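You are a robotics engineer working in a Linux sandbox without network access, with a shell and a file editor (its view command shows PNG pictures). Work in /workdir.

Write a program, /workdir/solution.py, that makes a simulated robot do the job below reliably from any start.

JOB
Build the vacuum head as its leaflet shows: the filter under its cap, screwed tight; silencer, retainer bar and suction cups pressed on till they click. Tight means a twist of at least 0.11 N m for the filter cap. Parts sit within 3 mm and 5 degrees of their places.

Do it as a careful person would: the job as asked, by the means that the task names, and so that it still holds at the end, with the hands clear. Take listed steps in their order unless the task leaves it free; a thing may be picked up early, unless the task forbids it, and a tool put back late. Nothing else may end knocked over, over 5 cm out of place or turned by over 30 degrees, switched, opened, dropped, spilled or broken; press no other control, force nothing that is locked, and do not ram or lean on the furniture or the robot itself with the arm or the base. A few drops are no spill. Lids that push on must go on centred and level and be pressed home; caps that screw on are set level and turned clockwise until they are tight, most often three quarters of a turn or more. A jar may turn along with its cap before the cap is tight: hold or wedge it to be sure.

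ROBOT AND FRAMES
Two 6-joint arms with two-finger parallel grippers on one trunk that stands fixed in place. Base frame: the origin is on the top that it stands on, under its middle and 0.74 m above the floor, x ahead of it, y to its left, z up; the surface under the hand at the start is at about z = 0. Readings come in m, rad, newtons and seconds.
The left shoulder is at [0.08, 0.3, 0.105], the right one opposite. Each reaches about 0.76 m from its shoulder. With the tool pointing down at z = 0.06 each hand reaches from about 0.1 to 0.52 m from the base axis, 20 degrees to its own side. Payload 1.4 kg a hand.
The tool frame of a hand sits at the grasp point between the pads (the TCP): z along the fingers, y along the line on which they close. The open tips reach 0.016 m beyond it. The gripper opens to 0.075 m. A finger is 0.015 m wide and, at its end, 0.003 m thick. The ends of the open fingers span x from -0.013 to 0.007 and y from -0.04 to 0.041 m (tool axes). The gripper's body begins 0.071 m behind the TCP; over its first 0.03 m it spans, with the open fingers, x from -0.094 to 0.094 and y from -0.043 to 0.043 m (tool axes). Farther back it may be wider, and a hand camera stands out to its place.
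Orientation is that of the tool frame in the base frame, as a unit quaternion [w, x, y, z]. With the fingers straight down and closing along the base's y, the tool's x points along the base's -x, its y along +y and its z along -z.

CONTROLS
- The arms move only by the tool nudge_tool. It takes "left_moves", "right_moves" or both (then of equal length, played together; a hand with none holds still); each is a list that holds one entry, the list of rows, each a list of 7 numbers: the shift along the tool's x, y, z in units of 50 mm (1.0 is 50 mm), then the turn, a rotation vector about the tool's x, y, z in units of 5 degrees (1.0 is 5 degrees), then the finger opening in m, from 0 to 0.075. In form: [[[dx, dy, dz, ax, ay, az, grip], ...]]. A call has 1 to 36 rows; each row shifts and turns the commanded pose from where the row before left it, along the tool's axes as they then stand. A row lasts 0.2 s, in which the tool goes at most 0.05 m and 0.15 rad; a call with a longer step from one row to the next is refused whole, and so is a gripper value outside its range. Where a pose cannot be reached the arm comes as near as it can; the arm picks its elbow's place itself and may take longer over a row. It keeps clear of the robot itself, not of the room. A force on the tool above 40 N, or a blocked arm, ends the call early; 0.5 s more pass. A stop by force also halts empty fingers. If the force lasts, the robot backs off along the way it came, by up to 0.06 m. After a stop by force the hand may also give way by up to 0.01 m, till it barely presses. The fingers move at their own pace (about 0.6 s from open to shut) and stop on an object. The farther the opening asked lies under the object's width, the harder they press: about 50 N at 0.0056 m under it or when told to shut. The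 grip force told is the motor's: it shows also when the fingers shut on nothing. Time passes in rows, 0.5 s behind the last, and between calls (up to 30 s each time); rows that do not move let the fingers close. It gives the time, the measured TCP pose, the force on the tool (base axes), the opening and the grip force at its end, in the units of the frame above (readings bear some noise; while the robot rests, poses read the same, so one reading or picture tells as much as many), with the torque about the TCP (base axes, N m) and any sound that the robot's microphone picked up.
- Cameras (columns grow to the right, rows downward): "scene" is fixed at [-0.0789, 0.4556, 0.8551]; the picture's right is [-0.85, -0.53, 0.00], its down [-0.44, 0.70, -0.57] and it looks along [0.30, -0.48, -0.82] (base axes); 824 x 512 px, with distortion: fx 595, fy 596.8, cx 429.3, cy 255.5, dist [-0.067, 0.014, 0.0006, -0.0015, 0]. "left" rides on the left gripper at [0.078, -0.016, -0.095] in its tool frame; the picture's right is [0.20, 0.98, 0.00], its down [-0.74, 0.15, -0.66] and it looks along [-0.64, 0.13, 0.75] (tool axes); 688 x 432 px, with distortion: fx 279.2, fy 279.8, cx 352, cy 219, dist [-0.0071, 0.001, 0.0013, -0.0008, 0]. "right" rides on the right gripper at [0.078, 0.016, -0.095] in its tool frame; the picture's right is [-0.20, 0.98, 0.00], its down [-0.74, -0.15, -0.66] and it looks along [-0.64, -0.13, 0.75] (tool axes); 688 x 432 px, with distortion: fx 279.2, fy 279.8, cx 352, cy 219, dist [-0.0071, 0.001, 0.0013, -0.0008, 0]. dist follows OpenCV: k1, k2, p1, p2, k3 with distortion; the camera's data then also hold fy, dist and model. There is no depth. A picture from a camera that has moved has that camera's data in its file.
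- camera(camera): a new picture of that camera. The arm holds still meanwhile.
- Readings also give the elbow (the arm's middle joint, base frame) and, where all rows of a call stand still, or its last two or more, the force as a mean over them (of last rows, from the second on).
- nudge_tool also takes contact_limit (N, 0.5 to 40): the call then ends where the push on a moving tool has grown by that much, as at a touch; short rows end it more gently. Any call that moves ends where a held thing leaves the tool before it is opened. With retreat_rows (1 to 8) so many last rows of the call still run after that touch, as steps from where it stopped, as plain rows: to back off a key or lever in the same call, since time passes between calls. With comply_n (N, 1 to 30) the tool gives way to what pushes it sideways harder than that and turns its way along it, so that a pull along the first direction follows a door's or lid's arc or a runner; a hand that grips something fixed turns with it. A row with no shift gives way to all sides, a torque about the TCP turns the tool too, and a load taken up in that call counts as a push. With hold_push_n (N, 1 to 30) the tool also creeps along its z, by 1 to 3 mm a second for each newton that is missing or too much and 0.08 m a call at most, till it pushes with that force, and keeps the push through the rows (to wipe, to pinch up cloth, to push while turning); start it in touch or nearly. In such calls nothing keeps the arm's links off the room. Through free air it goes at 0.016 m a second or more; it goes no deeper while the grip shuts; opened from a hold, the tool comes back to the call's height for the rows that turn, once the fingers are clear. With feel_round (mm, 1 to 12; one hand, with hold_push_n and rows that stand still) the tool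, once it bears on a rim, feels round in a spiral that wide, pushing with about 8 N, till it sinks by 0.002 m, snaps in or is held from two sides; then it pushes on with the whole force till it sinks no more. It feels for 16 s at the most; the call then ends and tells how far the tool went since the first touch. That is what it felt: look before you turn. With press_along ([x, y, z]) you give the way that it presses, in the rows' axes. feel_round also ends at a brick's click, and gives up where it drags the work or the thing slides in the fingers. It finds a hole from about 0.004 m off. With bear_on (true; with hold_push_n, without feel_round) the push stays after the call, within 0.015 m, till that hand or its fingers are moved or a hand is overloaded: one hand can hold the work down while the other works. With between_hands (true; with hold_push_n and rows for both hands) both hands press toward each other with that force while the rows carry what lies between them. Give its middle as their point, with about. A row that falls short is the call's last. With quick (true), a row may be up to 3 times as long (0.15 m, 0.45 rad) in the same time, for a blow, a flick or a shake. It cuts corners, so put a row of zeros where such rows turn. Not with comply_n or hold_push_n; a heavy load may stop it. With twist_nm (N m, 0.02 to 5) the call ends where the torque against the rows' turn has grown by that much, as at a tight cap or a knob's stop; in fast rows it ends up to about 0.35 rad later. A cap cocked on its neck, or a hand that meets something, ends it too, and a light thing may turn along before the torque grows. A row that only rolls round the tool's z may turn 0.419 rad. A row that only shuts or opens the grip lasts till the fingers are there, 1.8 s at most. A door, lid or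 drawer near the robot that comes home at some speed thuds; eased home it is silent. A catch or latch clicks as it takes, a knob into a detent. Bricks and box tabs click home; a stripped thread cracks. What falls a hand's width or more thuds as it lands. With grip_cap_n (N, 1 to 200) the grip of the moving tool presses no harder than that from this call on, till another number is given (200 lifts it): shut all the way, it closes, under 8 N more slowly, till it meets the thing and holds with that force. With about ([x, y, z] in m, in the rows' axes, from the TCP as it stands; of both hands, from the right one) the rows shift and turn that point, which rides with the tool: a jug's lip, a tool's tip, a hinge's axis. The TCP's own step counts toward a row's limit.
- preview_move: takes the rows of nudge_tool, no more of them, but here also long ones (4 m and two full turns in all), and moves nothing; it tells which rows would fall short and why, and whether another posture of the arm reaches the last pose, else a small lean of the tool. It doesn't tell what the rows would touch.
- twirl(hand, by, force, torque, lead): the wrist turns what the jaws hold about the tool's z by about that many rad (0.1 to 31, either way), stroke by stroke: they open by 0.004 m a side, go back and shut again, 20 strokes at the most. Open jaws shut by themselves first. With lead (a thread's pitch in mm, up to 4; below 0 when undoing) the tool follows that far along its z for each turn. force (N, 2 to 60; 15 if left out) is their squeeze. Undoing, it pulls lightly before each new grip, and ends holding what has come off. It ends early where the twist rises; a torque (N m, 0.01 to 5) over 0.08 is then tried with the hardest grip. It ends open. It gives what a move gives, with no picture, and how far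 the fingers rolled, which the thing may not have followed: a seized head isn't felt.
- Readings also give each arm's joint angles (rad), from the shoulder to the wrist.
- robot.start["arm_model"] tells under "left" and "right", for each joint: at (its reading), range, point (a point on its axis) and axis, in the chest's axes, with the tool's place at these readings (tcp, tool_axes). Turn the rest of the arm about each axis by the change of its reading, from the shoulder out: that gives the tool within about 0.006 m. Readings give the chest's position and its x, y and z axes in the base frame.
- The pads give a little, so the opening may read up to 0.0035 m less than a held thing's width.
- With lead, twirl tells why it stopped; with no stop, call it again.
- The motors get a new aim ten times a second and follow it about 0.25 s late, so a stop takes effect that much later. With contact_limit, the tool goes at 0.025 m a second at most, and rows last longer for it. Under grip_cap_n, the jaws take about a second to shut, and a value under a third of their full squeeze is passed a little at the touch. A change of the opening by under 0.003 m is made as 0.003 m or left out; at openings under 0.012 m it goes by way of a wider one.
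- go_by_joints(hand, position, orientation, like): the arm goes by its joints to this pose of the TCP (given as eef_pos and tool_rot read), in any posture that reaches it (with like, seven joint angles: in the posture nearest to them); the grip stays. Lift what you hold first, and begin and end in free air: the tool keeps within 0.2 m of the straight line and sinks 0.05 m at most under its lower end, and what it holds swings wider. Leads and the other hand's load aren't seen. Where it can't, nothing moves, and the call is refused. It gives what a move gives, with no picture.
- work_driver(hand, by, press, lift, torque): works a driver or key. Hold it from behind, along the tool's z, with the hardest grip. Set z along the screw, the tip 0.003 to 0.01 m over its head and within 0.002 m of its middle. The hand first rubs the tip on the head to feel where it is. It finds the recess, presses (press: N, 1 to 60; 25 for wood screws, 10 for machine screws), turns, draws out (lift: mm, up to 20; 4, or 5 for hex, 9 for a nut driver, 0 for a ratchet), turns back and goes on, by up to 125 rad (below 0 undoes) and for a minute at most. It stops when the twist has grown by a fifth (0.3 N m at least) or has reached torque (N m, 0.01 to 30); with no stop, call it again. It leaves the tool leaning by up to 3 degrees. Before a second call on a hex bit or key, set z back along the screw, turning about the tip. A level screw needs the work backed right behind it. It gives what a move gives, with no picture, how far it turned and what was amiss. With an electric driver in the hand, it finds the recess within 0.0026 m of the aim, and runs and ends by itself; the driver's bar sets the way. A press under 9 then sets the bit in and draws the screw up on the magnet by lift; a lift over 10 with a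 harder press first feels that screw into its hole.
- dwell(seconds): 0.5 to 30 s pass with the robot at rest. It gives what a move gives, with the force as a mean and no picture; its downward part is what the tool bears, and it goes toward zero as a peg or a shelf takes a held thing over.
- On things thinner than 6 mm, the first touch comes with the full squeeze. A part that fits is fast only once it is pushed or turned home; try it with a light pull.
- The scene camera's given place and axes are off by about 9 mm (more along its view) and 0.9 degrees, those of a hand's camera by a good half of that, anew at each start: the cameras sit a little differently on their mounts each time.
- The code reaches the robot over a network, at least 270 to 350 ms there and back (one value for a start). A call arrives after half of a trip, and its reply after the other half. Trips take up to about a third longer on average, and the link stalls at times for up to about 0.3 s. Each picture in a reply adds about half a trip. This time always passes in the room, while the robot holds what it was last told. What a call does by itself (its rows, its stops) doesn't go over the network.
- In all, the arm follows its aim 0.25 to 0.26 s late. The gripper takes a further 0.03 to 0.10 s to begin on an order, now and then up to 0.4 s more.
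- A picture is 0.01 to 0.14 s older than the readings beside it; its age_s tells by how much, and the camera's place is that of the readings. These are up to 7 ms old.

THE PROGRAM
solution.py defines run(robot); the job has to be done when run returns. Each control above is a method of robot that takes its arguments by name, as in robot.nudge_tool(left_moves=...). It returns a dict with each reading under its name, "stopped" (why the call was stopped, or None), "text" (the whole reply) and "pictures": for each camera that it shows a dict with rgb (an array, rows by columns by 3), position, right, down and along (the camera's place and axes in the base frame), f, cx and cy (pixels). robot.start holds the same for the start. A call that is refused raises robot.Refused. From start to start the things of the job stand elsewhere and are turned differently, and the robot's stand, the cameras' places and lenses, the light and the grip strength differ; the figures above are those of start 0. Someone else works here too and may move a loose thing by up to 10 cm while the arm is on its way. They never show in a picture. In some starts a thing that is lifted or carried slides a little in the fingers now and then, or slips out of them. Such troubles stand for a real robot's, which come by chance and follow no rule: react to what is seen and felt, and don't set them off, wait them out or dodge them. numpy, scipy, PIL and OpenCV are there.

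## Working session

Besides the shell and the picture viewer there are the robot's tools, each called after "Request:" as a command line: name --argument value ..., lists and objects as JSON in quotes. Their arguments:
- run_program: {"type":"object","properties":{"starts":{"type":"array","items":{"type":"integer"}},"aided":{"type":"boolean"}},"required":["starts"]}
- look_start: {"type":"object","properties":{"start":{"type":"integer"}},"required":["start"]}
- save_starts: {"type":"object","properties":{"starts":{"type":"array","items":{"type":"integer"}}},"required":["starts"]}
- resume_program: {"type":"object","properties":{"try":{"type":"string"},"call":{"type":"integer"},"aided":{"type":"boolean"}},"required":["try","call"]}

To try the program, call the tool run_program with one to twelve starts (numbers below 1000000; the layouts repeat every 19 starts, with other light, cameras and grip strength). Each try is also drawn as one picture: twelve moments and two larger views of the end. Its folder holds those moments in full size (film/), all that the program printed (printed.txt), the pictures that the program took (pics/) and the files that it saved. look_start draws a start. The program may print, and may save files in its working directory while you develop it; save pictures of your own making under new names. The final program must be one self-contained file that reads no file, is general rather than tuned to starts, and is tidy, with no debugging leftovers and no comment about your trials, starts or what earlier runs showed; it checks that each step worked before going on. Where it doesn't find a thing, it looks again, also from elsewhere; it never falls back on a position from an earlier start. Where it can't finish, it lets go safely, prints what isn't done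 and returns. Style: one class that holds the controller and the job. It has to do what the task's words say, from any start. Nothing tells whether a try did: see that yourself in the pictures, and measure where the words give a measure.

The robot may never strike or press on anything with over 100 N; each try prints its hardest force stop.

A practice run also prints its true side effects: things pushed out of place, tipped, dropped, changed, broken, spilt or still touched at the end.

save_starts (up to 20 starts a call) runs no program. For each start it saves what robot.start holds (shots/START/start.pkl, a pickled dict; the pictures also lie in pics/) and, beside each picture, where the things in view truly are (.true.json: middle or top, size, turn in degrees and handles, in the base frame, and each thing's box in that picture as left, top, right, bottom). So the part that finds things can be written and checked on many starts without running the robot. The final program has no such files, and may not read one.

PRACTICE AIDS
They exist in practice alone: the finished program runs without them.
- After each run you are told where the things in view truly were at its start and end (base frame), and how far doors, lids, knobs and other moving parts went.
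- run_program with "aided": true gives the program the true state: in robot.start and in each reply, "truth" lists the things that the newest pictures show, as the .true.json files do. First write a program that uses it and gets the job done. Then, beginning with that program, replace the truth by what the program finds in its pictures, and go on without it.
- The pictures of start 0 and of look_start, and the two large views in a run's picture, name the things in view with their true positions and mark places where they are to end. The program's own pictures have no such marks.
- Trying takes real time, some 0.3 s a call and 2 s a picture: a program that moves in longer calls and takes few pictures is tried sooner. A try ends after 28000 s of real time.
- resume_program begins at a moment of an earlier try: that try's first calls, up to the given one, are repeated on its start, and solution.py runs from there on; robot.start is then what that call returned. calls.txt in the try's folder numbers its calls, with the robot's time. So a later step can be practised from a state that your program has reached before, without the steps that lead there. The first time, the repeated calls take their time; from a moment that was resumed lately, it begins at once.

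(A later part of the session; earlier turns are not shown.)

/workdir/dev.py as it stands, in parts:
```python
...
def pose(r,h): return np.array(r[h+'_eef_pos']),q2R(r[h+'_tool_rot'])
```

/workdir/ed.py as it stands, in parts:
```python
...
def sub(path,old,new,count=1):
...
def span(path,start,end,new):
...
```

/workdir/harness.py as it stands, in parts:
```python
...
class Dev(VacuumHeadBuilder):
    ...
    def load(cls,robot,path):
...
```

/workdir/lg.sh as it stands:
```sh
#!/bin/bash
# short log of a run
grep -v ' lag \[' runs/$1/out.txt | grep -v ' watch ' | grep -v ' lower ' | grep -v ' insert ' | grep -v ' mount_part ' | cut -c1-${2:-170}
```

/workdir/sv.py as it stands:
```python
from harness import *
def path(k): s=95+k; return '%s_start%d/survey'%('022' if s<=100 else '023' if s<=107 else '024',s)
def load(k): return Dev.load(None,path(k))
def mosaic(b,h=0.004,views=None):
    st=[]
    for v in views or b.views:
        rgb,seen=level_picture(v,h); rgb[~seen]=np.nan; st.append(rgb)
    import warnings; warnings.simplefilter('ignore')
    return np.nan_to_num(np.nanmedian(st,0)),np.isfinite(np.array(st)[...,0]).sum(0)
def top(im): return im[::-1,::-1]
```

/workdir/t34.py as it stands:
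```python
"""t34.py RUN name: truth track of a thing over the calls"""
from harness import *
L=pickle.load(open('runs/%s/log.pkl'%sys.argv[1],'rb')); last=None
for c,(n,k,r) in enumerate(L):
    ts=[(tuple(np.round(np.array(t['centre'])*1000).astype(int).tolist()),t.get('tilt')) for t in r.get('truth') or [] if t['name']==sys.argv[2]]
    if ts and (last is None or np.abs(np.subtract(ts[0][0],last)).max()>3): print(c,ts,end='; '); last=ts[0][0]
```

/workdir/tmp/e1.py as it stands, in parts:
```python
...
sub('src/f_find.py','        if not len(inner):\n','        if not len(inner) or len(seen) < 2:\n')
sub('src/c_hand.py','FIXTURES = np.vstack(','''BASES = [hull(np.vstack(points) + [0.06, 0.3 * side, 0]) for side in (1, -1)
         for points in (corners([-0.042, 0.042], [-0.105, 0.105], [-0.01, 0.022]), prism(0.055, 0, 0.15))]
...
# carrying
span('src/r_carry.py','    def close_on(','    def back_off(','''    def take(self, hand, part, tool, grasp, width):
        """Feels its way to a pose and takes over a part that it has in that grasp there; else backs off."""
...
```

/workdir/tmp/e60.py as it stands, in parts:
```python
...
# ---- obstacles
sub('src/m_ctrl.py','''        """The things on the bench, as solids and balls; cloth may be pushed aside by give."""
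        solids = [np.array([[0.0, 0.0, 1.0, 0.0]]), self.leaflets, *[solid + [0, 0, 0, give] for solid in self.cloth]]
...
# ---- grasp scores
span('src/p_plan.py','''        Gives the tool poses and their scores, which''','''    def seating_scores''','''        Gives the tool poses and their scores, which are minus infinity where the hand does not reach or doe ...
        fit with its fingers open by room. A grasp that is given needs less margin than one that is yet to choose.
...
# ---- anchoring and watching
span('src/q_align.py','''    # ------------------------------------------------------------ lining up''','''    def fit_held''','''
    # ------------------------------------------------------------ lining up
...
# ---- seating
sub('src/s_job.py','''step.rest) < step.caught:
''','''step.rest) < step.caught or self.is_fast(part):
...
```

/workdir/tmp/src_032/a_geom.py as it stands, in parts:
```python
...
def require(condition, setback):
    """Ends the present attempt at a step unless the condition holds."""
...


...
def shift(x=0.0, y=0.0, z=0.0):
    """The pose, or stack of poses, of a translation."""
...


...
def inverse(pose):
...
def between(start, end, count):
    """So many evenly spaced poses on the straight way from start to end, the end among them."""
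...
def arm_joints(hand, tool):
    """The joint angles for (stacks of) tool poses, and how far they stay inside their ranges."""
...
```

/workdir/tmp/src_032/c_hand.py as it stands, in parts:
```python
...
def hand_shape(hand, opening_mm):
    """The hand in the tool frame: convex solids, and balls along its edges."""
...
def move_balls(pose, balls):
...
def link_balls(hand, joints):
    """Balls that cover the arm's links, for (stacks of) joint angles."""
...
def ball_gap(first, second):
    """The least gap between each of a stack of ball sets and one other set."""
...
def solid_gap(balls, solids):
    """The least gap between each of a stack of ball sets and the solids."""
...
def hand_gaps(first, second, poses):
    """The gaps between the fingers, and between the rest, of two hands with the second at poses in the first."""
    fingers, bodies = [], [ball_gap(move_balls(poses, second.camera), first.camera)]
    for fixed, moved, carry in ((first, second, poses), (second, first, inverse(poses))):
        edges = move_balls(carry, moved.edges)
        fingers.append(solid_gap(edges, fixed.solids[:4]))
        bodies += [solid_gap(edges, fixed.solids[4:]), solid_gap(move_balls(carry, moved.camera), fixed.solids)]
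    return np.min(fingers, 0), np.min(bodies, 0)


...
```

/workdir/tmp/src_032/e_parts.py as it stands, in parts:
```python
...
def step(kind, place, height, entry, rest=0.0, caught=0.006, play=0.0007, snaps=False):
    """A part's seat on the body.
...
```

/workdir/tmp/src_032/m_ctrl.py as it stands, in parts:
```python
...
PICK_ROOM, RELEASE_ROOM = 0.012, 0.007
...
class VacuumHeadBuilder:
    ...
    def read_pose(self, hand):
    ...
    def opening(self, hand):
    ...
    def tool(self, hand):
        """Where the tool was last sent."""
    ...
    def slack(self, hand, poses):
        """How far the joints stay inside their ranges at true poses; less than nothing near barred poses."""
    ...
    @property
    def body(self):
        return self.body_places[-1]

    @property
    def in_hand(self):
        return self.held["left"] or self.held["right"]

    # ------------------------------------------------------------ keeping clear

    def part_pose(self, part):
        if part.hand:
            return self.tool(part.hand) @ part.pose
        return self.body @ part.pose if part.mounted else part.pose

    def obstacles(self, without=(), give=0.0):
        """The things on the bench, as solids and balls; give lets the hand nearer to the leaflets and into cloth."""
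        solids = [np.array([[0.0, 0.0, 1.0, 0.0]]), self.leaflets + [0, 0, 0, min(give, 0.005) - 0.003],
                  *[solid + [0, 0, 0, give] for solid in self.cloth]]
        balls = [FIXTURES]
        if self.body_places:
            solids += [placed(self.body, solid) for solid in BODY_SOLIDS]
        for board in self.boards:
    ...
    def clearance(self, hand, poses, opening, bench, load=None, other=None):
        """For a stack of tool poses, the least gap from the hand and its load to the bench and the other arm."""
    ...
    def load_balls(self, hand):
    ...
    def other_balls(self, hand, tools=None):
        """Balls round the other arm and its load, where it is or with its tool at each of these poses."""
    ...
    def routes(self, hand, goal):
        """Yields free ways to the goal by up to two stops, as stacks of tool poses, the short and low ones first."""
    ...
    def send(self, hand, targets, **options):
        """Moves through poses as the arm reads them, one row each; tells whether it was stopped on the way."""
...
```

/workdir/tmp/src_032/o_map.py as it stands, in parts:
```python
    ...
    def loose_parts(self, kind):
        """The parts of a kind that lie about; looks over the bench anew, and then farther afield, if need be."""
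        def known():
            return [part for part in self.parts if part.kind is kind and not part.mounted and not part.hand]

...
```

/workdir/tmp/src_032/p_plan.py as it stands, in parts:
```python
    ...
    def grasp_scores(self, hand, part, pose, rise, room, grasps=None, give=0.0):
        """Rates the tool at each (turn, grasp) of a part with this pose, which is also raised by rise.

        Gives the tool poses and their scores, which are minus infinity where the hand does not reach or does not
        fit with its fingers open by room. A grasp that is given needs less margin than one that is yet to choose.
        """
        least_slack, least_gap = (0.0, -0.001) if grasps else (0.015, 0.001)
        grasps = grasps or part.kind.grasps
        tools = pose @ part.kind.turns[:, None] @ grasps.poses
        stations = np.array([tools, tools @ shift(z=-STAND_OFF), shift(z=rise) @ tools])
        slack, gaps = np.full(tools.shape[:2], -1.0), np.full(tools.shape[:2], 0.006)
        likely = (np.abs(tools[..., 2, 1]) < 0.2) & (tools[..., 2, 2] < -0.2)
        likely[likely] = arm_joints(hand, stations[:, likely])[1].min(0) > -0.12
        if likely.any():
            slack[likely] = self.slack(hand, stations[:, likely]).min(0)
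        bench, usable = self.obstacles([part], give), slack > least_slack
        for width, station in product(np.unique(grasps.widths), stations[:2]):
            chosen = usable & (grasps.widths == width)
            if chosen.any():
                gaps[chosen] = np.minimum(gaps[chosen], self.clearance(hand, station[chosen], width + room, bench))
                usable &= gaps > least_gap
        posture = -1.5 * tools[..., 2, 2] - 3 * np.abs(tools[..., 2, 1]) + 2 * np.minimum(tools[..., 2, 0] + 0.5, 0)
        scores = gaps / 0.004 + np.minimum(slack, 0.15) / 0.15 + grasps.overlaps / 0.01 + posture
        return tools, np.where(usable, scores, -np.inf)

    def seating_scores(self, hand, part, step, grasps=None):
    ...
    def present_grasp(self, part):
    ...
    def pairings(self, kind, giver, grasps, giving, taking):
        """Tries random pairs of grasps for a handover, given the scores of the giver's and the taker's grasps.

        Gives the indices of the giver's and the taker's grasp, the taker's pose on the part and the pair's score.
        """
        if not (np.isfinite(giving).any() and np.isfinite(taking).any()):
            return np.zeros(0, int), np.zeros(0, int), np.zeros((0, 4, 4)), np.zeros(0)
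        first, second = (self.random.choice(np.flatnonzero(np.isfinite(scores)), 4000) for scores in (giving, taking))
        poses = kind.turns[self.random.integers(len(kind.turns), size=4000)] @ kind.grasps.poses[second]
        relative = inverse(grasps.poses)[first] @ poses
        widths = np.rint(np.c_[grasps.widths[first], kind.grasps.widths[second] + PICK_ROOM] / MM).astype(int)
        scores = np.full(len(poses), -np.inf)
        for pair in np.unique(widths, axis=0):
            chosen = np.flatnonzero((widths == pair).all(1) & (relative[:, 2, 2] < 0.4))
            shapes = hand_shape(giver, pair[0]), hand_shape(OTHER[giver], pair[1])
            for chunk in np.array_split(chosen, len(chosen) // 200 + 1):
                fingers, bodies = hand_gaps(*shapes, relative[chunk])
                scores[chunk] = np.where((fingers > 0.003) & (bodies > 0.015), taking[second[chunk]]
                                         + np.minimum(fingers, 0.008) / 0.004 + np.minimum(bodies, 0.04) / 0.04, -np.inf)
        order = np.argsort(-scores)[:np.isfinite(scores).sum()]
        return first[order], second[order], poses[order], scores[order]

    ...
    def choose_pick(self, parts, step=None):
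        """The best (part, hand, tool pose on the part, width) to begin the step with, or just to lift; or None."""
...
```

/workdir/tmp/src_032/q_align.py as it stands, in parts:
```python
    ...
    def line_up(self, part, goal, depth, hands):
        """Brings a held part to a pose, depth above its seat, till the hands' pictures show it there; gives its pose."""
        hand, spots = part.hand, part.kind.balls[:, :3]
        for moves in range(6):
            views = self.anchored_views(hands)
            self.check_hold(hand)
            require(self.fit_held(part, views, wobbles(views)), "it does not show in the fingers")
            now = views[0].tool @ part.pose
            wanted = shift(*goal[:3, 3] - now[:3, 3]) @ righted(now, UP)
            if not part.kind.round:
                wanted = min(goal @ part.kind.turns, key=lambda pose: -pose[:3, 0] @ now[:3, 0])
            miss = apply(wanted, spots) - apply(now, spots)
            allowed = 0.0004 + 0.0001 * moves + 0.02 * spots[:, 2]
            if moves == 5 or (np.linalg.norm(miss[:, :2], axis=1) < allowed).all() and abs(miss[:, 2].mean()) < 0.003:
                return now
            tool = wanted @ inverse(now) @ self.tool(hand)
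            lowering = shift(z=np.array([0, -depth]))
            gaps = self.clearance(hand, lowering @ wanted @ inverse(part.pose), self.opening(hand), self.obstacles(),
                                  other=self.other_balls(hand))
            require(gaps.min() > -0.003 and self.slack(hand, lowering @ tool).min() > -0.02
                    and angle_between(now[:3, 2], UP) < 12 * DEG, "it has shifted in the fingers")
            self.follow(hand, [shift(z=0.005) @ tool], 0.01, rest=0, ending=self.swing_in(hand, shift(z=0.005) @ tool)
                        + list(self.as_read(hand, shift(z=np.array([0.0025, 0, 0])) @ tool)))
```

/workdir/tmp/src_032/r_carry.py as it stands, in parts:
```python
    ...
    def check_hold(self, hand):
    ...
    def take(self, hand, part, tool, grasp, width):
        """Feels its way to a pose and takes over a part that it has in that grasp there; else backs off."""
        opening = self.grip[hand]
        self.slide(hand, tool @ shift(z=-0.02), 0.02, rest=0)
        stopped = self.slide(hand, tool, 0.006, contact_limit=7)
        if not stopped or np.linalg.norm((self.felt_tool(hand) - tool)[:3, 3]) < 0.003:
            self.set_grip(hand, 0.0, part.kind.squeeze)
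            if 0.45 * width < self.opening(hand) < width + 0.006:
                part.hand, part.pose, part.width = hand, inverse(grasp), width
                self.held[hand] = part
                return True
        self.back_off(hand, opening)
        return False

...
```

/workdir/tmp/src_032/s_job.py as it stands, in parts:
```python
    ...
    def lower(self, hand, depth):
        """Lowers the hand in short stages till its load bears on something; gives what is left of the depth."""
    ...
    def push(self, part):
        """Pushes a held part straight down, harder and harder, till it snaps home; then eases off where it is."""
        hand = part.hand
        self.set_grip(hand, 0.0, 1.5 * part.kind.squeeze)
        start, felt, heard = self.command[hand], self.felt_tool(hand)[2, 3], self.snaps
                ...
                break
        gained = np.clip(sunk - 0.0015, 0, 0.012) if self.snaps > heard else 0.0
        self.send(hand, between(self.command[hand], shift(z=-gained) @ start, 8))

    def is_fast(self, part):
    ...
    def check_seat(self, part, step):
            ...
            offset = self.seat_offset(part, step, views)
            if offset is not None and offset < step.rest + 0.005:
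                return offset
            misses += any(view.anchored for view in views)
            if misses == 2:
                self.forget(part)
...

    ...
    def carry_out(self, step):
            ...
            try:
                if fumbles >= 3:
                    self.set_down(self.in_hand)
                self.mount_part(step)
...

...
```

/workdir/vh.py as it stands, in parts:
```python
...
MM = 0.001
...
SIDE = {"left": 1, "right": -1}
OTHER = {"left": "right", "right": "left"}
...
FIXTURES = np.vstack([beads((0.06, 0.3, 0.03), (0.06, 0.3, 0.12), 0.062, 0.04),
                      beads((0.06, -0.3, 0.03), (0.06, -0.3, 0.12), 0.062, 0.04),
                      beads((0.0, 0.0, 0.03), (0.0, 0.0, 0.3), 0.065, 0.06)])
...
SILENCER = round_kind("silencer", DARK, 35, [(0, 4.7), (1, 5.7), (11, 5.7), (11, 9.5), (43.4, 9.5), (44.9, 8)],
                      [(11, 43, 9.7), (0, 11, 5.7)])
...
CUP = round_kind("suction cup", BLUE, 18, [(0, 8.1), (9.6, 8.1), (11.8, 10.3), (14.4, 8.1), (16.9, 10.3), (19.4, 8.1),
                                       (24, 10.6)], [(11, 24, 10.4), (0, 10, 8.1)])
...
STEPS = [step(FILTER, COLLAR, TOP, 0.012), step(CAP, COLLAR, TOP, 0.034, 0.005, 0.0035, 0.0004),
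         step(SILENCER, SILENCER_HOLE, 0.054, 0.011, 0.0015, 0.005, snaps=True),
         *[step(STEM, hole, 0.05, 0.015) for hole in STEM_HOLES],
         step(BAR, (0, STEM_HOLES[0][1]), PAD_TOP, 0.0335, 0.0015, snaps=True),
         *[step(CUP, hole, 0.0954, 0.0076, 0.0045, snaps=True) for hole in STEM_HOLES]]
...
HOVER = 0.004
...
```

View /workdir/tmp/m.png

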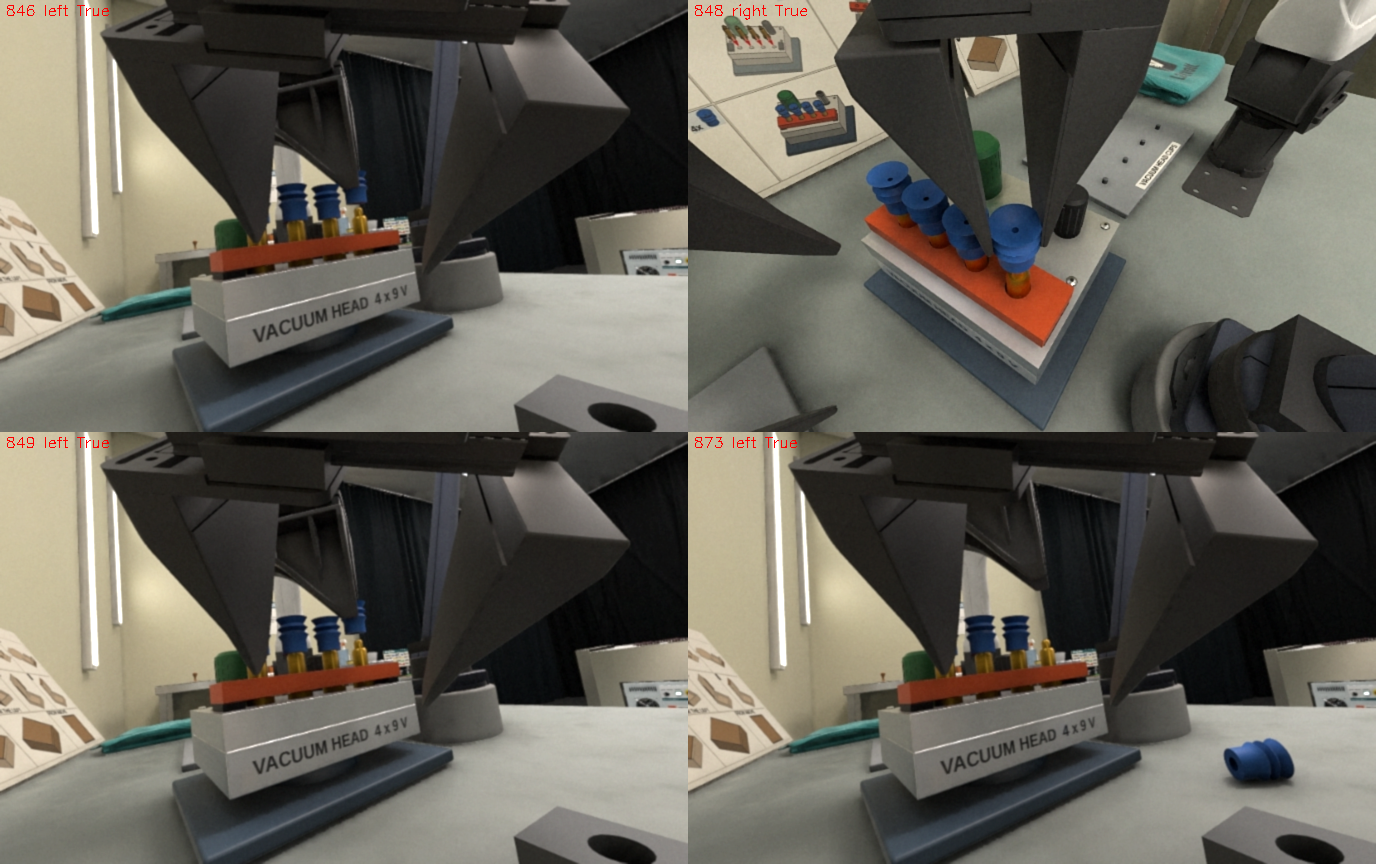

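```bash
cd /workdir; cat > t54.py <<'EOF'
"""push statistics"""
import sys,re,glob
for f in sorted(sum((glob.glob('runs/%s_*/out.txt'%r) for r in sys.argv[1:]),[])):
    L=open(f).read().splitlines(); out=[]
    for i,l in enumerate(L):
        if re.search(r' push ',l):
            rows=[]; snap=False
            for m in L[i+1:]:
                if 'heard: snap' in m: snap=True; break
                if 'PREVIEW' in m or '!!' in m: rows.append(rows[-1] if rows else (0,0)); continue
                r=re.search(r' z ([\d.]+) F \[\s*(\S+)\s+(\S+)\s+([^\]\s]+)',m)
                if not r: break
                rows.append((float(r[1]),float(r[4])))
            out.append('%s %s%.0fN/%.1f'%(l.split()[-1][:3],'' if snap else 'FAIL ',max(r[1] for r in rows),rows[0][0]-min(r[0] for r in rows)))
    print(f[5:-8],' | '.join(out))
EOF
python3 t54.py 029 031 032
```

```text
029_start10 sil 9N/2.0 | bar 20N/4.0 | cup 12N/4.2 | cup 12N/3.9 | cup 11N/4.7 | cup 11N/5.5
029_start2 sil 13N/2.4 | bar 19N/3.9 | cup 11N/4.8 | cup 9N/5.4 | cup 12N/5.9 | cup 11N/5.2
029_start3 sil 12N/5.4 | bar 20N/1.8 | cup 11N/3.9 | cup 12N/4.8 | cup 11N/3.1 | cup 12N/7.6
029_start4 sil 13N/2.2 | bar 20N/3.8 | cup 14N/4.6 | cup 10N/3.3 | cup 12N/5.3 | cup 13N/5.9
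029_start5 sil 10N/1.3 | bar 20N/4.2 | cup 12N/3.0 | cup 11N/2.8 | cup 12N/5.2 | cup 12N/3.8
029_start6 sil 13N/2.9 | bar 20N/2.9 | cup 13N/4.4 | cup 13N/4.6 | cup 12N/4.2 | cup 11N/4.4
029_start7 sil 14N/0.9 | bar 18N/3.1 | cup 10N/3.1 | cup 11N/3.0 | cup 11N/3.7 | cup 12N/3.3
029_start8 
029_start9 sil 11N/2.3 | bar 18N/3.3 | cup 12N/6.0 | cup 12N/5.8 | cup 11N/6.2 | cup 12N/3.7
031_start11 sil 13N/2.5 | bar 19N/4.2 | cup 10N/2.7 | cup 10N/3.2 | cup 14N/6.0 | cup 10N/6.8
031_start12 sil 11N/2.2 | bar 21N/4.9 | cup 11N/3.8 | cup 12N/2.2 | cup 12N/4.2 | cup 11N/3.5
031_start13 sil FAIL 32N/14.9 | sil 16N/1.5 | bar 20N/2.7 | cup 12N/3.4 | cup 11N/2.4 | cup 14N/3.2 | cup 11N/4.6
031_start14 sil 11N/2.2
031_start15 sil 12N/0.8 | bar 13N/2.3 | cup 12N/5.6 | cup 11N/5.3 | cup 13N/3.8 | cup 12N/2.6
031_start16 sil 8N/2.2 | bar 17N/2.6 | cup 8N/3.2 | cup 13N/5.3 | cup 11N/3.5 | cup 13N/4.4
031_start17 sil 9N/2.0 | bar 20N/3.2 | cup 10N/3.6 | cup 10N/4.2 | cup 11N/2.6 | cup 12N/3.2
031_start18 sil 13N/4.8 | bar 19N/2.8 | cup 10N/4.1 | cup 10N/2.1 | cup 10N/3.7 | cup FAIL 22N/15.3
031_start8 sil 10N/2.8 | bar 14N/1.6 | cup 13N/4.5 | cup 10N/4.3 | cup 12N/5.9 | cup 10N/3.7
032_start0 sil 14N/2.4 | bar 18N/3.6 | cup 12N/3.9 | cup 13N/5.4 | cup 14N/3.6 | cup 12N/3.4
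032_start1 sil 7N/0.0 | bar 20N/3.3 | cup 11N/2.8 | cup 11N/4.7 | cup 13N/6.1 | cup 10N/6.9
032_start14 sil 14N/2.9 | bar 16N/5.8 | cup 11N/2.9 | cup 10N/4.3 | cup 12N/3.8 | cup 13N/4.2
032_start15 sil 13N/2.2 | bar 9N/0.0 | cup 11N/2.7 | cup 13N/5.8 | cup 10N/3.6 | cup 13N/2.6
032_start18 sil 9N/2.2 | bar 14N/2.2 | cup 12N/3.1 | cup 13N/2.5 | cup 12N/3.3 | cup FAIL 28N/9.4 | cup FAIL 13N/10.3 | cup 12N/2.2
032_start3 sil 12N/3.4 | bar 20N/1.2 | cup 11N/2.9 | cup 12N/2.8 | cup 10N/2.8 | cup 11N/1.8
032_start4 sil 13N/1.2 | sil FAIL 27N/9.5 | bar 22N/1.9 | cup 12N/4.3 | cup 11N/2.5 | cup 12N/4.4 | cup 12N/6.2
032_start5 sil 14N/2.2 | bar 20N/2.4 | cup 12N/2.8 | cup 10N/2.5 | cup 12N/2.8 | cup 13N/2.4
032_start7 sil 11N/3.1 | bar 7N/0.0 | cup 11N/2.5 | cup 12N/3.3 | cup 12N/2.8 | cup 10N/1.9
```

```bash
cd /workdir; export OMP_NUM_THREADS=1; ./lg.sh 032_start4 200 | awk '/=== step 2/,/=== step 3/'; cat > t55.py <<'EOF'
from harness import *
b=Dev.load(None,'032_start18/s11'); e=Dev.load(None,'032_start18/end'); v=[v for v in e.shots if v.call>=848][0]; h=v.hand
cups=[p for p in b.parts if p.kind is CUP and not p.mounted]; bench=b.obstacles(cups); sh=hand_shape(h,20); print(h,v.tool.round(3), (inverse(b.body)@v.tool).round(3), v.joints)
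for dz in (0,-0.004,-0.008,-0.0127):
    T=shift(z=dz)@v.tool; L=link_balls(h,arm_joints(h,T)[0])
    print(dz,'edges-solids %.1f cam-solids %.1f cam-balls %.1f balls-hand %.1f links %.1f links-fix %.1f'%tuple(1000*x for x in (solid_gap(move_balls(T,sh.edges),bench.solids),solid_gap(move_balls(T,sh.camera),bench.solids),ball_gap(move_balls(T,sh.camera),bench.balls),solid_gap(move_balls(inverse(T),bench.balls),sh.solids),solid_gap(L,bench.solids),ball_gap(L,FIXTURES))))
L=pickle.load(open('runs/032_start18/log.pkl','rb'))
for c in range(852,873):
    r=L[c][2]
    if L[c][0]=='nudge_tool': print(c,np.array(r['right_eef_pos'])*1000,np.array(r['right_joint angles']),r['right_ft_force'],r['right_ft_torque'],r['right_gripper_force'])
EOF
python3 t55.py
```

```text
=== step 2 silencer call 361
  #361 t700 cpu92 pick silencer left T[ 0 10 15] 0.0194 0.0120
    take left True w 18.6 of 19.4 N 32.0 err [ 0.4 -0.1  0.3] tilt 16 h 20 q0.78/80
  #371 t725 cpu93 hand_over silencer silencer
    held 2 [False, False] d [-0.5 -0.1 -0.7] ang 1.2 q0.80/105 at [ 40.9   9.1 126.2] true [ 40.3   9.2 127. ] tilt 74
    take right True w 18.6 of 19.4 N 32.5 err [-0.6 -1.1  0.1] tilt 68 h 132 q0.79/47
    #384 !! ['left hand out of reach, approached as far as the arm can: row 4 (row 4: joint 4 at its end (1 is at the shoulder); short by 0.01 m and 0.0 rad)'] None
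    held 2 [True, True] d [-2.3 -0.4  1.9] ang 1.6 q0.72/82 at [38.3 32.  96. ] true [38.9 31.8 97. ] tilt 1
    held 2 [True, True] d [ 0.4 -0.2 -1.1] ang 0.9 q0.76/82 at [40.3 31.9 93.3] true [41.  31.1 93. ] tilt 2
    lined 2 [True, True] q0.19/124 miss [ 0.  -0.1  1.5] at [40.1 30.9 92.9] true [40.3 30.4 93. ] tilt 1
      -> -0.0008
  #405 t803 cpu103 push silencer
    #410 !! ['heard: snap'] None
  seat offset 0.0033 [True, True] q ['q0.79/98', 'q0.81/124', 'q0.59/128'] true [39.6 31.1 77. ] tilt 0
  #415 t814 cpu103 regrip silencer
    take right True w 18.6 of 19.4 N 32.7 err [-0.9 -0.3  0.1] tilt 0 h 89 q0.59/128
  #425 t840 cpu104 push silencer
  seat offset -0.0007 [True, True] q ['q0.95/95', 'q0.94/111', 'q0.55/126'] true [39.6 31.1 77. ] tilt 0
=== step 3 stem call 449
right [[-0.802  0.597  0.009  0.125]
 [ 0.597  0.802 -0.006  0.037]
 [-0.01   0.001 -1.     0.135]
 [ 0.     0.     0.     1.   ]] [[ 0.707 -0.707 -0.008  0.041]
 [-0.707 -0.707  0.007 -0.03 ]
 [-0.01   0.001 -1.     0.135]
 [ 0.     0.     0.     1.   ]] [ 1.2158  0.206   1.5441  1.4207 -0.0009  1.8666]
0 edges-solids 49.7 cam-solids 146.4 cam-balls 38.5 balls-hand 2.8 links 124.8 links-fix -19.6
-0.004 edges-solids 45.7 cam-solids 142.4 cam-balls 39.0 balls-hand 0.7 links 124.8 links-fix -19.6
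-0.008 edges-solids 41.7 cam-solids 138.4 cam-balls 39.5 balls-hand -0.1 links 124.8 links-fix -19.7
-0.0127 edges-solids 37.0 cam-solids 133.7 cam-balls 40.3 balls-hand -0.9 links 124.8 links-fix -19.7
852 [135.1  25.6 131. ] [1.215 0.202 0.    1.578 1.389 1.567 1.866] [-0.8, 0.6, 4.3] [-0.03, -0.07, 0.02] 18.3
853 [134.8  25.5 130.6] [1.215 0.201 0.    1.581 1.386 1.566 1.866] [0.4, 1.2, 4.2] [0.0, -0.03, 0.0] 27.3
855 [135.5  25.4 129.8] [1.216 0.197 0.    1.588 1.379 1.571 1.866] [-1.0, 0.3, 9.7] [0.03, -0.12, 0.0] 27.6
857 [136.8  25.1 129.1] [1.215 0.202 0.    1.583 1.384 1.574 1.862] [-1.5, 0.1, 12.4] [0.05, -0.17, 0.0] 27.2
859 [136.   24.9 128.3] [1.218 0.201 0.    1.59  1.377 1.578 1.862] [-0.9, -0.7, 16.5] [0.05, -0.18, 0.01] 27.7
861 [136.4  24.6 127.6] [1.22  0.204 0.    1.587 1.381 1.583 1.862] [-2.7, -0.7, 20.5] [0.08, -0.28, 0.01] 27.5
863 [136.6  24.2 126.2] [1.218 0.208 0.    1.588 1.381 1.583 1.861] [-1.5, -1.7, 21.6] [0.1, -0.27, 0.03] 27.7
865 [136.6  23.3 123.8] [1.218 0.213 0.    1.592 1.381 1.585 1.857] [-3.8, -0.6, 22.6] [0.11, -0.27, 0.0] 27.4
867 [136.8  23.1 122.5] [1.218 0.215 0.    1.593 1.381 1.587 1.859] [-3.6, 0.0, 23.7] [0.12, -0.29, -0.02] 27.0
869 [136.7  22.7 121.5] [1.223 0.218 0.    1.592 1.382 1.599 1.859] [-5.7, 0.7, 28.6] [0.16, -0.4, 0.01] 26.5
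870 [133.9  26.  130.1] [1.22  0.202 0.    1.581 1.384 1.569 1.862] [0.2, -0.1, 2.2] [-0.01, 0.0, 0.0] 27.0
871 [133.3  25.9 130.3] [1.218 0.201 0.    1.583 1.384 1.562 1.862] [0.0, -0.5, 2.2] [0.04, -0.05, 0.02] 0.1
872 [133.9  25.8 167.4] [1.216 0.213 0.    1.422 1.531 1.562 1.864] [-0.4, -1.2, -0.8] [0.0, 0.03, -0.02] 0.1
```

```bash
cd /workdir; export OMP_NUM_THREADS=1; cat > t56.py <<'EOF'
"""gap between fingers and mounted parts at the seat"""
from harness import *
import glob,re
for f in sorted(sum((glob.glob('runs/%s_*/out.txt'%r) for r in sys.argv[1:]),[])):
    run=f[5:-8]; e=Dev.load.__func__
    import harness; harness.fill=lambda v:v
    e=Dev.load(None,run+'/end'); k=0; out={}
    for l in open(f):
        m=re.search(r'=== step (\d+)',l)
        if m: k=int(m[1])
        m=re.search(r'#(\d+) .* lower (\w+) ([\d.]+)',l)
        if m and k>=2:
            v=[v for v in e.shots if v.call<=int(m[1]) and v.hand==m[2]][-1]
            balls=np.vstack([move_balls(e.body@s.seat,s.kind.balls) for s in STEPS[:k]])
            T=shift(z=-float(m[3])-STEPS[k].rest)@v.tool; sh=hand_shape(m[2],round(v.opening/MM))
            out[k]='%5.1f'%(1000*solid_gap(move_balls(inverse(T),balls),sh.solids))
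    print(run,*out.values())
EOF
python3 t56.py 029 031 032
```

```text
029_start10  33.6  30.8   1.3  11.3  10.4   7.8   6.2   6.1   6.4   6.1
029_start2  16.6  30.7   7.0   7.2  11.2   8.6   6.4   5.9   6.0   8.2
029_start3  45.3  31.0  10.8   6.7  13.9   8.2   6.2   5.3   6.3   3.6
029_start4  27.2  30.6   4.1  10.1   3.5   7.8   5.9   6.4   4.4   3.9
029_start5  35.0  28.4  14.0  10.5   0.2   8.0   6.3   6.5   6.1   6.4
029_start6  45.0  32.5  13.6   7.3  18.3   9.0   5.7   4.8   5.1   5.3
029_start7  29.4  24.0   7.4  14.2   5.9   7.5   5.6   5.2   3.3   5.6
029_start8
029_start9  37.0  31.6  11.2  11.8   5.3   8.3   6.5   6.3   6.0   6.2
031_start11  35.9  29.2  10.1  11.2  -0.1   7.5   6.3   5.2   5.1   5.1
031_start12  46.3  25.1  10.1   1.3  14.7   7.0   6.3   5.9   5.7   5.9
031_start13  12.9  30.1  11.7   8.8   9.4   7.2   5.5   6.5   6.3   6.5
031_start14  41.1  25.6  12.1   9.7  10.8
031_start15  40.0  25.5   8.4  10.8   9.3   8.9   5.7   5.0   3.7   4.8
031_start16  49.1  24.5   8.0   9.0  14.6   7.7   6.0   5.5   6.4   4.0
031_start17  41.5  20.8  15.4  14.6  11.7   9.0   5.9   6.2   5.2   5.6
031_start18  42.9  30.8   9.2   9.7   9.4   5.8   5.9   3.6   1.5   4.9
031_start8  45.5  24.2  11.0   8.7  14.1   8.3   6.3   6.4   5.8   6.4
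032_start0  23.8  32.0   7.5  10.6   8.9   8.7   6.3   6.1   6.2   6.4
032_start1  31.2  31.2  12.0  11.4   2.1   8.9   6.1   6.2   5.8   5.7
032_start14  45.4  24.4   3.8  10.3  11.0   6.8   6.1   4.5   6.3   5.7
032_start15  16.1  31.2  10.9  10.8  15.2   8.6   6.2   6.5   6.0   5.8
032_start18  27.2  30.8   9.3   9.8  10.7   9.1   6.4   5.1   3.3   3.8
032_start3  45.5  30.8   5.2  10.4  12.7   9.0   5.9   5.3   6.0   6.4
032_start4  15.8  30.1   3.6   5.8   4.7   9.0   6.3   6.4   5.2   6.1
032_start5  41.4  31.2  13.8  10.9   1.2   9.0   6.1   5.9   5.6   6.3
032_start7  45.8  31.8  13.6  15.0   8.9   8.7   5.8   5.2   5.8   3.6
```

```bash
cd /workdir; export OMP_NUM_THREADS=1; cat > t57.py <<'EOF'
"""gap between hand and bench at the seat"""
import harness
from harness import *
import glob,re
harness.fill=lambda v:v
for f in sorted(sum((glob.glob('runs/%s_*/out.txt'%r) for r in sys.argv[1:]),[])):
    run=f[5:-8]; e=Dev.load(None,run+'/end'); k=0; out=[]
    for l in open(f):
        m=re.search(r'=== step (\d+)',l)
        if m: k=int(m[1]); first=True
        m=re.search(r'#(\d+) .* lower (\w+) ([\d.]+)',l)
        if m and first:
            first=False
            v=[v for v in e.shots if v.call<=int(m[1]) and v.hand==m[2]][-1]
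            e.parts=[Record(kind=s.kind,pose=s.seat,hand=None,mounted=True) for s in STEPS[:k]]
            T=shift(z=-float(m[3])-STEPS[k].rest)@v.tool
            out.append('%5.1f'%(1000*e.clearance(m[2],T[None],v.opening,e.obstacles())[0]))
    print(run.ljust(12),*out)
EOF
python3 t57.py 031 032
```

```text
031_start11    5.2   3.5  12.2   6.4   6.5   9.2  -0.1   2.6   6.3   5.2   5.1   5.1
031_start12    3.7   5.1  10.0   8.3   6.6   1.3   6.6   1.7   6.3   5.9   5.7   5.9
031_start13    5.7   7.2   6.9   6.9   5.8   7.3   6.3   3.9   5.5   6.5   6.3   6.5
031_start14    4.5   6.1  18.9   7.5   6.5   7.1   6.6
031_start15   18.4  -3.2  49.3   4.2   6.0   9.3   5.4   7.1   5.7   5.0   3.7   4.8
031_start16    4.9   2.6  11.3   5.4   7.4   6.4   4.5   3.5   6.0   5.5   6.4   4.0
031_start17    5.9   2.9   6.9   3.6   6.7   4.3   5.5   9.0   5.9   6.2   5.2   5.6
031_start18   10.5   4.3   5.8   7.5   6.5   8.1   5.8   2.5   5.9   3.6   1.5   4.5
031_start8     3.4   3.1   7.8   6.5   8.3   7.3  11.0   3.7   6.3   6.4   5.8   6.4
032_start0     4.7   4.8   6.8  12.1   6.6   5.9   7.9   5.5   6.3   6.1   6.2   6.4
032_start1     3.4   2.7  16.3   6.5   6.9   8.0   2.1   6.2   6.1   6.2   5.8   5.7
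032_start14    3.5   3.2  19.6   6.2   3.8   6.8   6.2   4.3   6.1   4.5   6.3   5.7
032_start15    7.5   3.1   4.3   6.7   7.8   6.4   6.2   4.7   6.2   6.5   6.0   5.8
032_start18   12.2   4.4   7.8   6.9   6.9   5.5   6.1   5.4   6.4   5.1   3.3  -0.8
032_start3     6.3   7.0   8.8   6.9   5.2   5.2   6.8   7.0   5.9   5.3   6.0   6.4
032_start4     3.2   6.0  15.8   7.1   3.6   5.8   4.7   7.4   6.3   6.4   5.2   6.1
032_start5     5.3   3.2   8.7   6.7   7.4   8.7   1.2   6.1   6.1   5.9   5.6   6.3
032_start7     3.7   3.4   3.6   6.5   6.3   5.4   5.8   5.5   5.8   5.2   5.8   3.6
```

```bash
cd /workdir; export OMP_NUM_THREADS=1; cat > t58.py <<'EOF'
from harness import *
b=Dev.load(None,'032_start3/s2'); step=STEPS[2]
L=pickle.load(open('runs/032_start3/log.pkl','rb'))
part,hand,G,w,room=b.choose_pick(b.loose_parts(SILENCER),step); print(hand,(G[:3,3]*1000).round())
b.reading=L[369][2]; b.command={h:b.read_pose(h) for h in SIDE}
part.hand,part.pose,part.width=hand,inverse(G),w; b.held[hand]=part
tools,scores=b.seating_scores(hand,part,step,b.present_grasp(part)); T=tools[scores.argmax(),0]; above=shift(z=step.entry+3*HOVER)@T
print(scores.T.round(1)); print(above.round(3)); print(b.tool(hand).round(3),b.tool(OTHER[hand]).round(3))
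ends=np.array([b.tool(hand),above]); print(arm_joints(hand,ends),b.slack(hand,ends))
print(b.clearance(hand,ends,b.opening(hand),b.obstacles(),b.load_balls(hand),b.other_balls(hand)))
print([len(w) for w in islice(b.routes(hand,above),3)])
EOF
time python3 t58.py
```

```text
left [-0. -9. 39.]
[[-inf -inf -inf -inf -inf -inf   3. -inf -inf -inf -inf -inf -inf -inf -inf -inf -inf -inf -inf -inf -inf -inf -inf -inf]]
[[ 0.496 -0.121  0.86   0.202]
 [-0.061 -0.993 -0.105  0.108]
 [ 0.866  0.    -0.5    0.116]
 [ 0.     0.     0.     1.   ]]
[[-0.307  0.937  0.166  0.331]
 [ 0.824  0.349 -0.447 -0.073]
 [-0.477 -0.001 -0.879  0.049]
 [ 0.     0.     0.     1.   ]] [[-0.906  0.391  0.161  0.22 ]
 [ 0.386  0.92  -0.066 -0.42 ]
 [-0.174  0.002 -0.985  0.169]
 [ 0.     0.     0.     1.   ]]
(array([[-0.9173,  0.4816,  1.5597,  0.6222,  0.1404,  0.2625],
       [-1.7043, -0.2412,  2.5766,  0.8267, -1.0471,  1.5471]]), array([0.9078, 0.2957])) [0.902 0.313]
[0.0212 0.012 ]
[]
real	0m7.607s
user	0m6.797s
sys	0m0.187s
```

```bash
cd /workdir; python3 t34.py 032_start14 'filter cap' | cut -c1-300; echo; python3 t34.py 032_start5 'air filter' | cut -c1-300; echo; ./lg.sh 032_start0 200 | grep -B5 -A12 'did not get hold' | head -40;  ./lg.sh 032_start0 200 | grep -B3 -A10 'no longer' | grep -v 'no travel' | head -30; cat t27.py
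```

```text
0 [((270, -375, 25), 90)]; 166 [((307, -321, 25), 90)]; 247 [((307, -321, 53), 91)]; 249 [((322, -46, 133), 2)]; 255 [((320, -43, 124), 1)]; 270 [((319, -44, 120), 1)]; 271 [((319, -44, 116), 1)]; 273 [((319, -44, 110), 1)]; 275 [((319, -44, 104), 1)]; 277 [((319, -44, 98), 1)]; 279 [((319, -44, 93)

0 [((280, -31, 25), 0)]; 122 [((307, -80, 25), 0)]; 203 [((309, -82, 56), 0)]; 205 [((341, 159, 107), 0)]; 211 [((339, 160, 99), 0)]; 220 [((341, 158, 95), 2)]; 221 [((340, 158, 91), 2)]; 223 [((341, 158, 85), 2)]; 

  seat offset -0.0001 [True, True] q ['q0.89/144', 'q0.88/144', 'q0.28/151'] true [ 14.4 -31.7  76. ] tilt 0
=== step 6 stem call 460
  #460 t917 cpu124 pick stem left T[  0 -10   4] 0.0098 0.0120
    #468 !! [] stopped in row 5 (left hand): the force on the tool changed by as much as was asked; the commanded pose now lies on the row's line, as far along as the tool got
    take left False w 21.8 of 9.8 N 0.0 err [  0.4  -0.3 -44.6] tilt 7 h 21 q0.87/103
    SETBACK the fingers did not get hold of it
  SETBACK the fingers did not get hold of it
  #470 t939 cpu125 survey
    #540 t1042 cpu126 find_body L22
    map 2 2 bar cup cup cup cup tem
  #540 t1042 cpu155 pick stem left T[  0 -10   4] 0.0098 0.0120
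    take left True w 8.5 of 9.8 N 34.1 err [-0.2 -0.1 -0.8] tilt 8 h 21 q0.84/102
  #550 t1091 cpu156 hand_over stem stem
    held 2 [False, False] d [-0.3 -0.1 -0.4] ang 1.1 q0.84/145 at [-14.9  70.1 144. ] true [-14.4  69.9 144. ] tilt 55
    take right True w 10.7 of 12.0 N 30.0 err [0.4 0.3 0.1] tilt 56 h 150 q0.88/67
    held 2 [True, True] d [-1.9  0.2  1.7] ang 0.8 q0.82/91 at [ 43.2 -31.2 102.6] true [ 43.5 -31.6 102. ] tilt 0
    lined 1 [True, True] q0.89/80 miss [-0.2  0.   0.8] at [ 41.7 -31.   96.3] true [ 42.5 -31.7  96. ] tilt 1
      -> -0.0003
  seat offset -0.0005 [True, True] q ['q0.88/114', 'q0.89/121', 'q0.74/126'] true [ 41.5 -30.8  76. ] tilt 0
  seat offset -0.0001 [True, True] q ['q0.92/106', 'q0.38/92'] true [ 14.3 -30.7 107. ] tilt 0
=== step 11 suction cup call 765
  #765 t1464 cpu195 pick suction cup right T[-1 -2 23] 0.0208 0.0120
    SETBACK it is no longer there
  SETBACK it is no longer there
  #771 t1479 cpu196 survey
    #843 t1586 cpu197 find_body L22
    map 2 2 cup
  #843 t1586 cpu228 pick suction cup left T[ 0  2 24] 0.0208 0.0120
    take left True w 15.9 of 20.8 N 11.9 err [-0.2  0.5 -0.6] tilt 15 h 24 q0.95/42
    lined 2 [True, True] q0.95/62 miss [-0.2  0.2  0.2] at [ 41.8 -30.8 119.2] true [ 41.5 -30.8 119. ] tilt 0
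      -> -0.0002
  #869 t1671 cpu236 push suction cup
    #876 !! ['heard: snap'] None
  seat offset -0.0005 [True, True] q ['q0.99/105', 'q0.33/110'] true [ 41.5 -30.8 107. ] tilt 0
from sv import *
import time
for k in eval(sys.argv[1]):
    b=Dev.load(None,'../tmp/map%d'%k); t0=time.process_time(); out=[]
    for i,st in enumerate(STEPS):
        parts=[p for p in b.parts if p.kind is st.kind and not p.mounted]
        ch=b.choose_pick(parts,st)
        if ch is None:
            part=parts[0]
            out.append('%s:NONE(pick %s seat %s)'%(st.kind.name,[int(np.isfinite(b.grasp_scores(h,part,part.pose,0.03,PICK_ROOM)[1]).sum()) for h in SIDE],''))
        else:
            part,hand,g,w=ch; s='%s %s%d'%(hand[0],'E' if abs(g[2,1])>.5 else 't',np.degrees(angle_between(g[:3,2],-UP)))
            part.hand,part.pose,part.width=hand,inverse(g),w; b.held[hand]=part
            for n in range(3):
                b.reading[part.hand+'_gripper_width']=part.width
                if np.isfinite(b.seating_scores(part.hand,part,st,b.present_grasp(part))[1].max()): break
                c=next(b.handover_choices(part,st),None)
                if c is None: s+=' NOHO'; break
                b.held[part.hand]=None; part.hand=OTHER[part.hand]; part.pose=inverse(c[1]); part.width=c[2]; b.held[part.hand]=part; s+='>t%d'%np.degrees(angle_between(c[1][:3,2],-UP))
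            else: s+=' LOOP'
            b.held[part.hand]=None; out.append(st.kind.name[-4:]+':'+s)
            for h in SIDE: b.reading[h+'_gripper_width']=0.075
        part.hand=None; part.mounted=True; part.pose=st.seat
    print(k,'%.0fs'%(time.process_time()-t0),' | '.join(out),flush=True)
```

```bash
cd /workdir; cat > tmp/e61.py <<'EOF'
from ed import *
sub('src/m_ctrl.py','''    # ------------------------------------------------------------ keeping clear
''','''    # ------------------------------------------------------------ keeping clear

    @property
    def leeway(self):
        """How far a hand that holds a part may seem to overlap its surroundings; grows when a step keeps failing."""
        return MM * np.clip(self.setbacks - 1, 0, 3)
''')
sub('src/p_plan.py','(0.0, -0.001) if grasps','(0.0, -self.leeway) if grasps')
sub('src/q_align.py','gaps.min() > -0.003 and','gaps.min() > -self.leeway and')
sub('src/p_plan.py','''        scores = gaps / 0.004 + np.minimum(slack, 0.15) / 0.15 + grasps.overlaps / 0.01 + posture
''','''        margins = gaps / 0.006 + np.minimum(gaps / 0.003, 1) + np.minimum(slack / 0.15, 1)
''')
sub('src/p_plan.py','return tools, np.where(usable, scores, -np.inf)','return tools, np.where(usable, margins + posture + grasps.overlaps / 0.01, -np.inf)')
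span('src/p_plan.py','''        widths = np.rint(np.c_[grasps.widths[first]''','''        return first[order]''','''        widths = np.rint(np.c_[grasps.widths[first], kind.grasps.widths[second]] / MM).astype(int)
        gaps, usable, room = np.tile([0.008, 0.04], (len(poses), 1)), relative[:, 2, 2] < 0.4, round(PICK_ROOM / MM)
        for pair, rooms in product(np.unique(widths, axis=0), ((0, room), (room, 0), (0, 0))):
            chosen = np.flatnonzero(usable & (widths == pair).all(1))
            shapes = hand_shape(giver, pair[0] + rooms[0]), hand_shape(OTHER[giver], pair[1] + rooms[1])
            for chunk in np.array_split(chosen, len(chosen) // 200 + 1):
                gaps[chunk] = np.minimum(gaps[chunk], hand_gaps(*shapes, relative[chunk]))
            usable &= (gaps > [0.003, 0.015]).all(1)
        scores = np.where(usable, taking[second] + gaps @ [250, 25], -np.inf)
        order = np.argsort(-scores)[:usable.sum()]
''')
sub('src/c_hand.py','return np.min(fingers, 0), np.min(bodies, 0)','return np.c_[np.min(fingers, 0), np.min(bodies, 0)]')
sub('src/r_carry.py','< width + 0.006:','< width + (0.0015 if part.hand and not part.mounted else 0.006):'.replace(' and not part.mounted',''))
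sub('src/r_carry.py','''        self.check_hold(hand)
        require(arrived, "the way is blocked")
''','''        if not arrived and not self.reading["stopped"]:
            self.barred[hand].append(goal)
        self.check_hold(hand)
        require(arrived, "the way is blocked")
''')
sub('src/s_job.py','''            try:
                if fumbles >= 3:''','''            if self.setbacks % 5 == 0:
                self.barred = {hand: [] for hand in SIDE}
            try:
                if fumbles >= 3:''')
sub('src/s_job.py','''        gained = np.clip(sunk - 0.0015, 0, 0.012) if self.snaps > heard else 0.0
        self.send(hand, between(self.command[hand], shift(z=-gained) @ start, 8))
''','''        home = self.snaps > heard
        eased = shift(z=-np.clip(sunk - 0.0015, 0, 0.012) if home else 0.003) @ start
        self.send(hand, np.array([*between(self.command[hand], eased, 8), eased, eased]))
        if not home:
            self.lower(hand, max(sunk, 0.003))
''')
sub('src/s_job.py','''            if offset is not None and offset < step.rest + 0.005:
                return offset
''','''            expected = part.pose[2, 3] - step.seat[2, 3]
            if offset is not None and offset < (expected + 0.0025 if look == 0 else step.rest + 0.005):
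                return offset
''')
sub('src/s_job.py','''            misses += any(view.anchored for view in views)
''','''            misses += any(view.anchored for view in views)
''')
sub('t27.py','part,hand,g,w=ch;','part,hand,g,w,_=ch;')
EOF
PYTHONPATH=. python3 tmp/e61.py && python3 build.py && export OMP_NUM_THREADS=1 OPENBLAS_NUM_THREADS=1 && (python3 t27.py 'range(0,10)' > tmp/a.txt 2>&1 & python3 t27.py 'range(10,19)' > tmp/b.txt 2>&1; wait); cut -c1-260 tmp/a.txt tmp/b.txt
```

```text
0 29s lter:l t0 |  cap:r t44 | ncer:r t59 | stem:l t0 | stem:l t0 | stem:l t15 | stem:r t15 |  bar:l t15 |  cup:r t15 |  cup:r t15 |  cup:r t15 |  cup:l t15
1 31s lter:l t15 |  cap:r t75 | ncer:r t89>t14 | stem:l t15 | stem:l t15 | stem:l t90>t29 | stem:l t90>t29 |  bar:l t14 |  cup:l t15 |  cup:r t29 |  cup:r t29 |  cup:r t29
2 33s lter:r t14 |  cap:l t44 | ncer:r t75 | stem:l t15 | stem:l t0 | stem:l t0 | stem:l t105>t15 |  bar:l t15 |  cup:l t15 |  cup:r t29 |  cup:r t29 |  cup:r t165>t14
3 29s lter:r t15 |  cap:r t44 | ncer:l t59 | stem:l t0 | stem:l t0 | stem:l t0 | stem:l t90>t29 |  bar:l t15 |  cup:l t15 |  cup:l t14 |  cup:l t15 |  cup:l t29
4 28s lter:r t14 |  cap:l t44 | ncer:l t104>t15 | stem:l t15 | stem:l t15 | stem:l t15 | stem:l t15 |  bar:l t15 |  cup:r t15 |  cup:l t15 |  cup:l t29 |  cup:r t29
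5 33s lter:l t0 |  cap:r t89>t0 | ncer:r E90>t44 | stem:l t0 | stem:l t0 | stem:l t0 | stem:l t59 |  bar:l t15 |  cup:l t15 |  cup:l t15 |  cup:l t15 |  cup:l t15
6 29s lter:r t15 |  cap:r t104>t14 | ncer:l t44 | stem:l t15 | stem:l t15 | stem:l t15 | stem:l t15 |  bar:l t15 |  cup:r t15 |  cup:r t15 |  cup:r t15 |  cup:r t15
7 35s lter:r t14 |  cap:r t180>t14 | ncer:r E90>t44 | stem:l t15 | stem:r t0 | stem:l t15 | stem:l t15 |  bar:l t15 |  cup:r t15 |  cup:r t15 |  cup:r t15 |  cup:r t15
8 33s lter:r t59 |  cap:r t165>t15 | ncer:r t105>t29 | stem:l t14 | stem:l t15 | stem:l t14 | stem:l t15 |  bar:l t15 |  cup:r t15 |  cup:r t14 |  cup:r t14 |  cup:r t14
9 29s lter:r t15 |  cap:r t44 | ncer:r E90>t44 | stem:l t15 | stem:l t14 | stem:l t15 | stem:l t15 |  bar:l t15 |  cup:r t29 |  cup:r t29 |  cup:r t75 |  cup:r t165>t15
10 41s lter:r t15 |  cap:r t75 | ncer:r t90>t29 | stem:l t15 | stem:l t59 | stem:l t105>t15 | stem:l t105>t150>t15 |  bar:l t15 |  cup:r t15 |  cup:l t15 |  cup:r t15 |  cup:r t165>t29
11 26s lter:r t15 |  cap:l t14 | ncer:r t104>t14 | stem:l t0 | stem:l t15 | stem:l t15 | stem:l t59 |  bar:l t14 |  cup:l t15 |  cup:r t15 |  cup:l t29 |  cup:r t29
12 25s lter:r t0 |  cap:r t59 | ncer:r t59 | stem:l t15 | stem:l t15 | stem:l t59 | stem:l t105>t0 |  bar:l t14 |  cup:r t15 |  cup:r t15 |  cup:r t15 |  cup:r t29
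13 33s lter:r t0 |  cap:l t105>t15 | ncer:r t44 | stem:r t0 | stem:l t14 | stem:l t0 | stem:l t14 |  bar:l t15 |  cup:r t14 |  cup:r t15 |  cup:r t15 |  cup:r t15
14 26s lter:r t15 |  cap:r t44 | ncer:r t104>t15 | stem:r t15 | stem:l t29 | stem:l t29 | stem:l t29 |  bar:l t29 |  cup:r t15 |  cup:r t15 |  cup:r t15 |  cup:r t15
15 33s lter:l t0 |  cap:l t44 | ncer:r t14 | stem:l t0 | stem:l t0 | stem:l t0 | stem:l t0 |  bar:l t29 |  cup:l t14 |  cup:l t15 |  cup:l t14 |  cup:r t165>t15
16 24s lter:r t29 |  cap:r t44 | ncer:l t44 | stem:l t14 | stem:l t15 | stem:l t15 | stem:l t14 |  bar:l t14 |  cup:l t15 |  cup:l t14 |  cup:r t29 |  cup:r t15
17 27s lter:r t15 |  cap:r t59 | ncer:r t75 | stem:l t14 | stem:l t0 | stem:l t0 | stem:l t0 |  bar:l t14 |  cup:l t15 |  cup:r t15 |  cup:r t15 |  cup:r t15
18 43s lter:l t89>t29 |  cap:r E90>t29 | ncer:r t59 | stem:l t0 | stem:l t0 | stem:l t0 | stem:r t89>t0 |  bar:l t14 |  cup:r t15 |  cup:l t0 |  cup:l t45 |  cup:r t0>t150>t75
```

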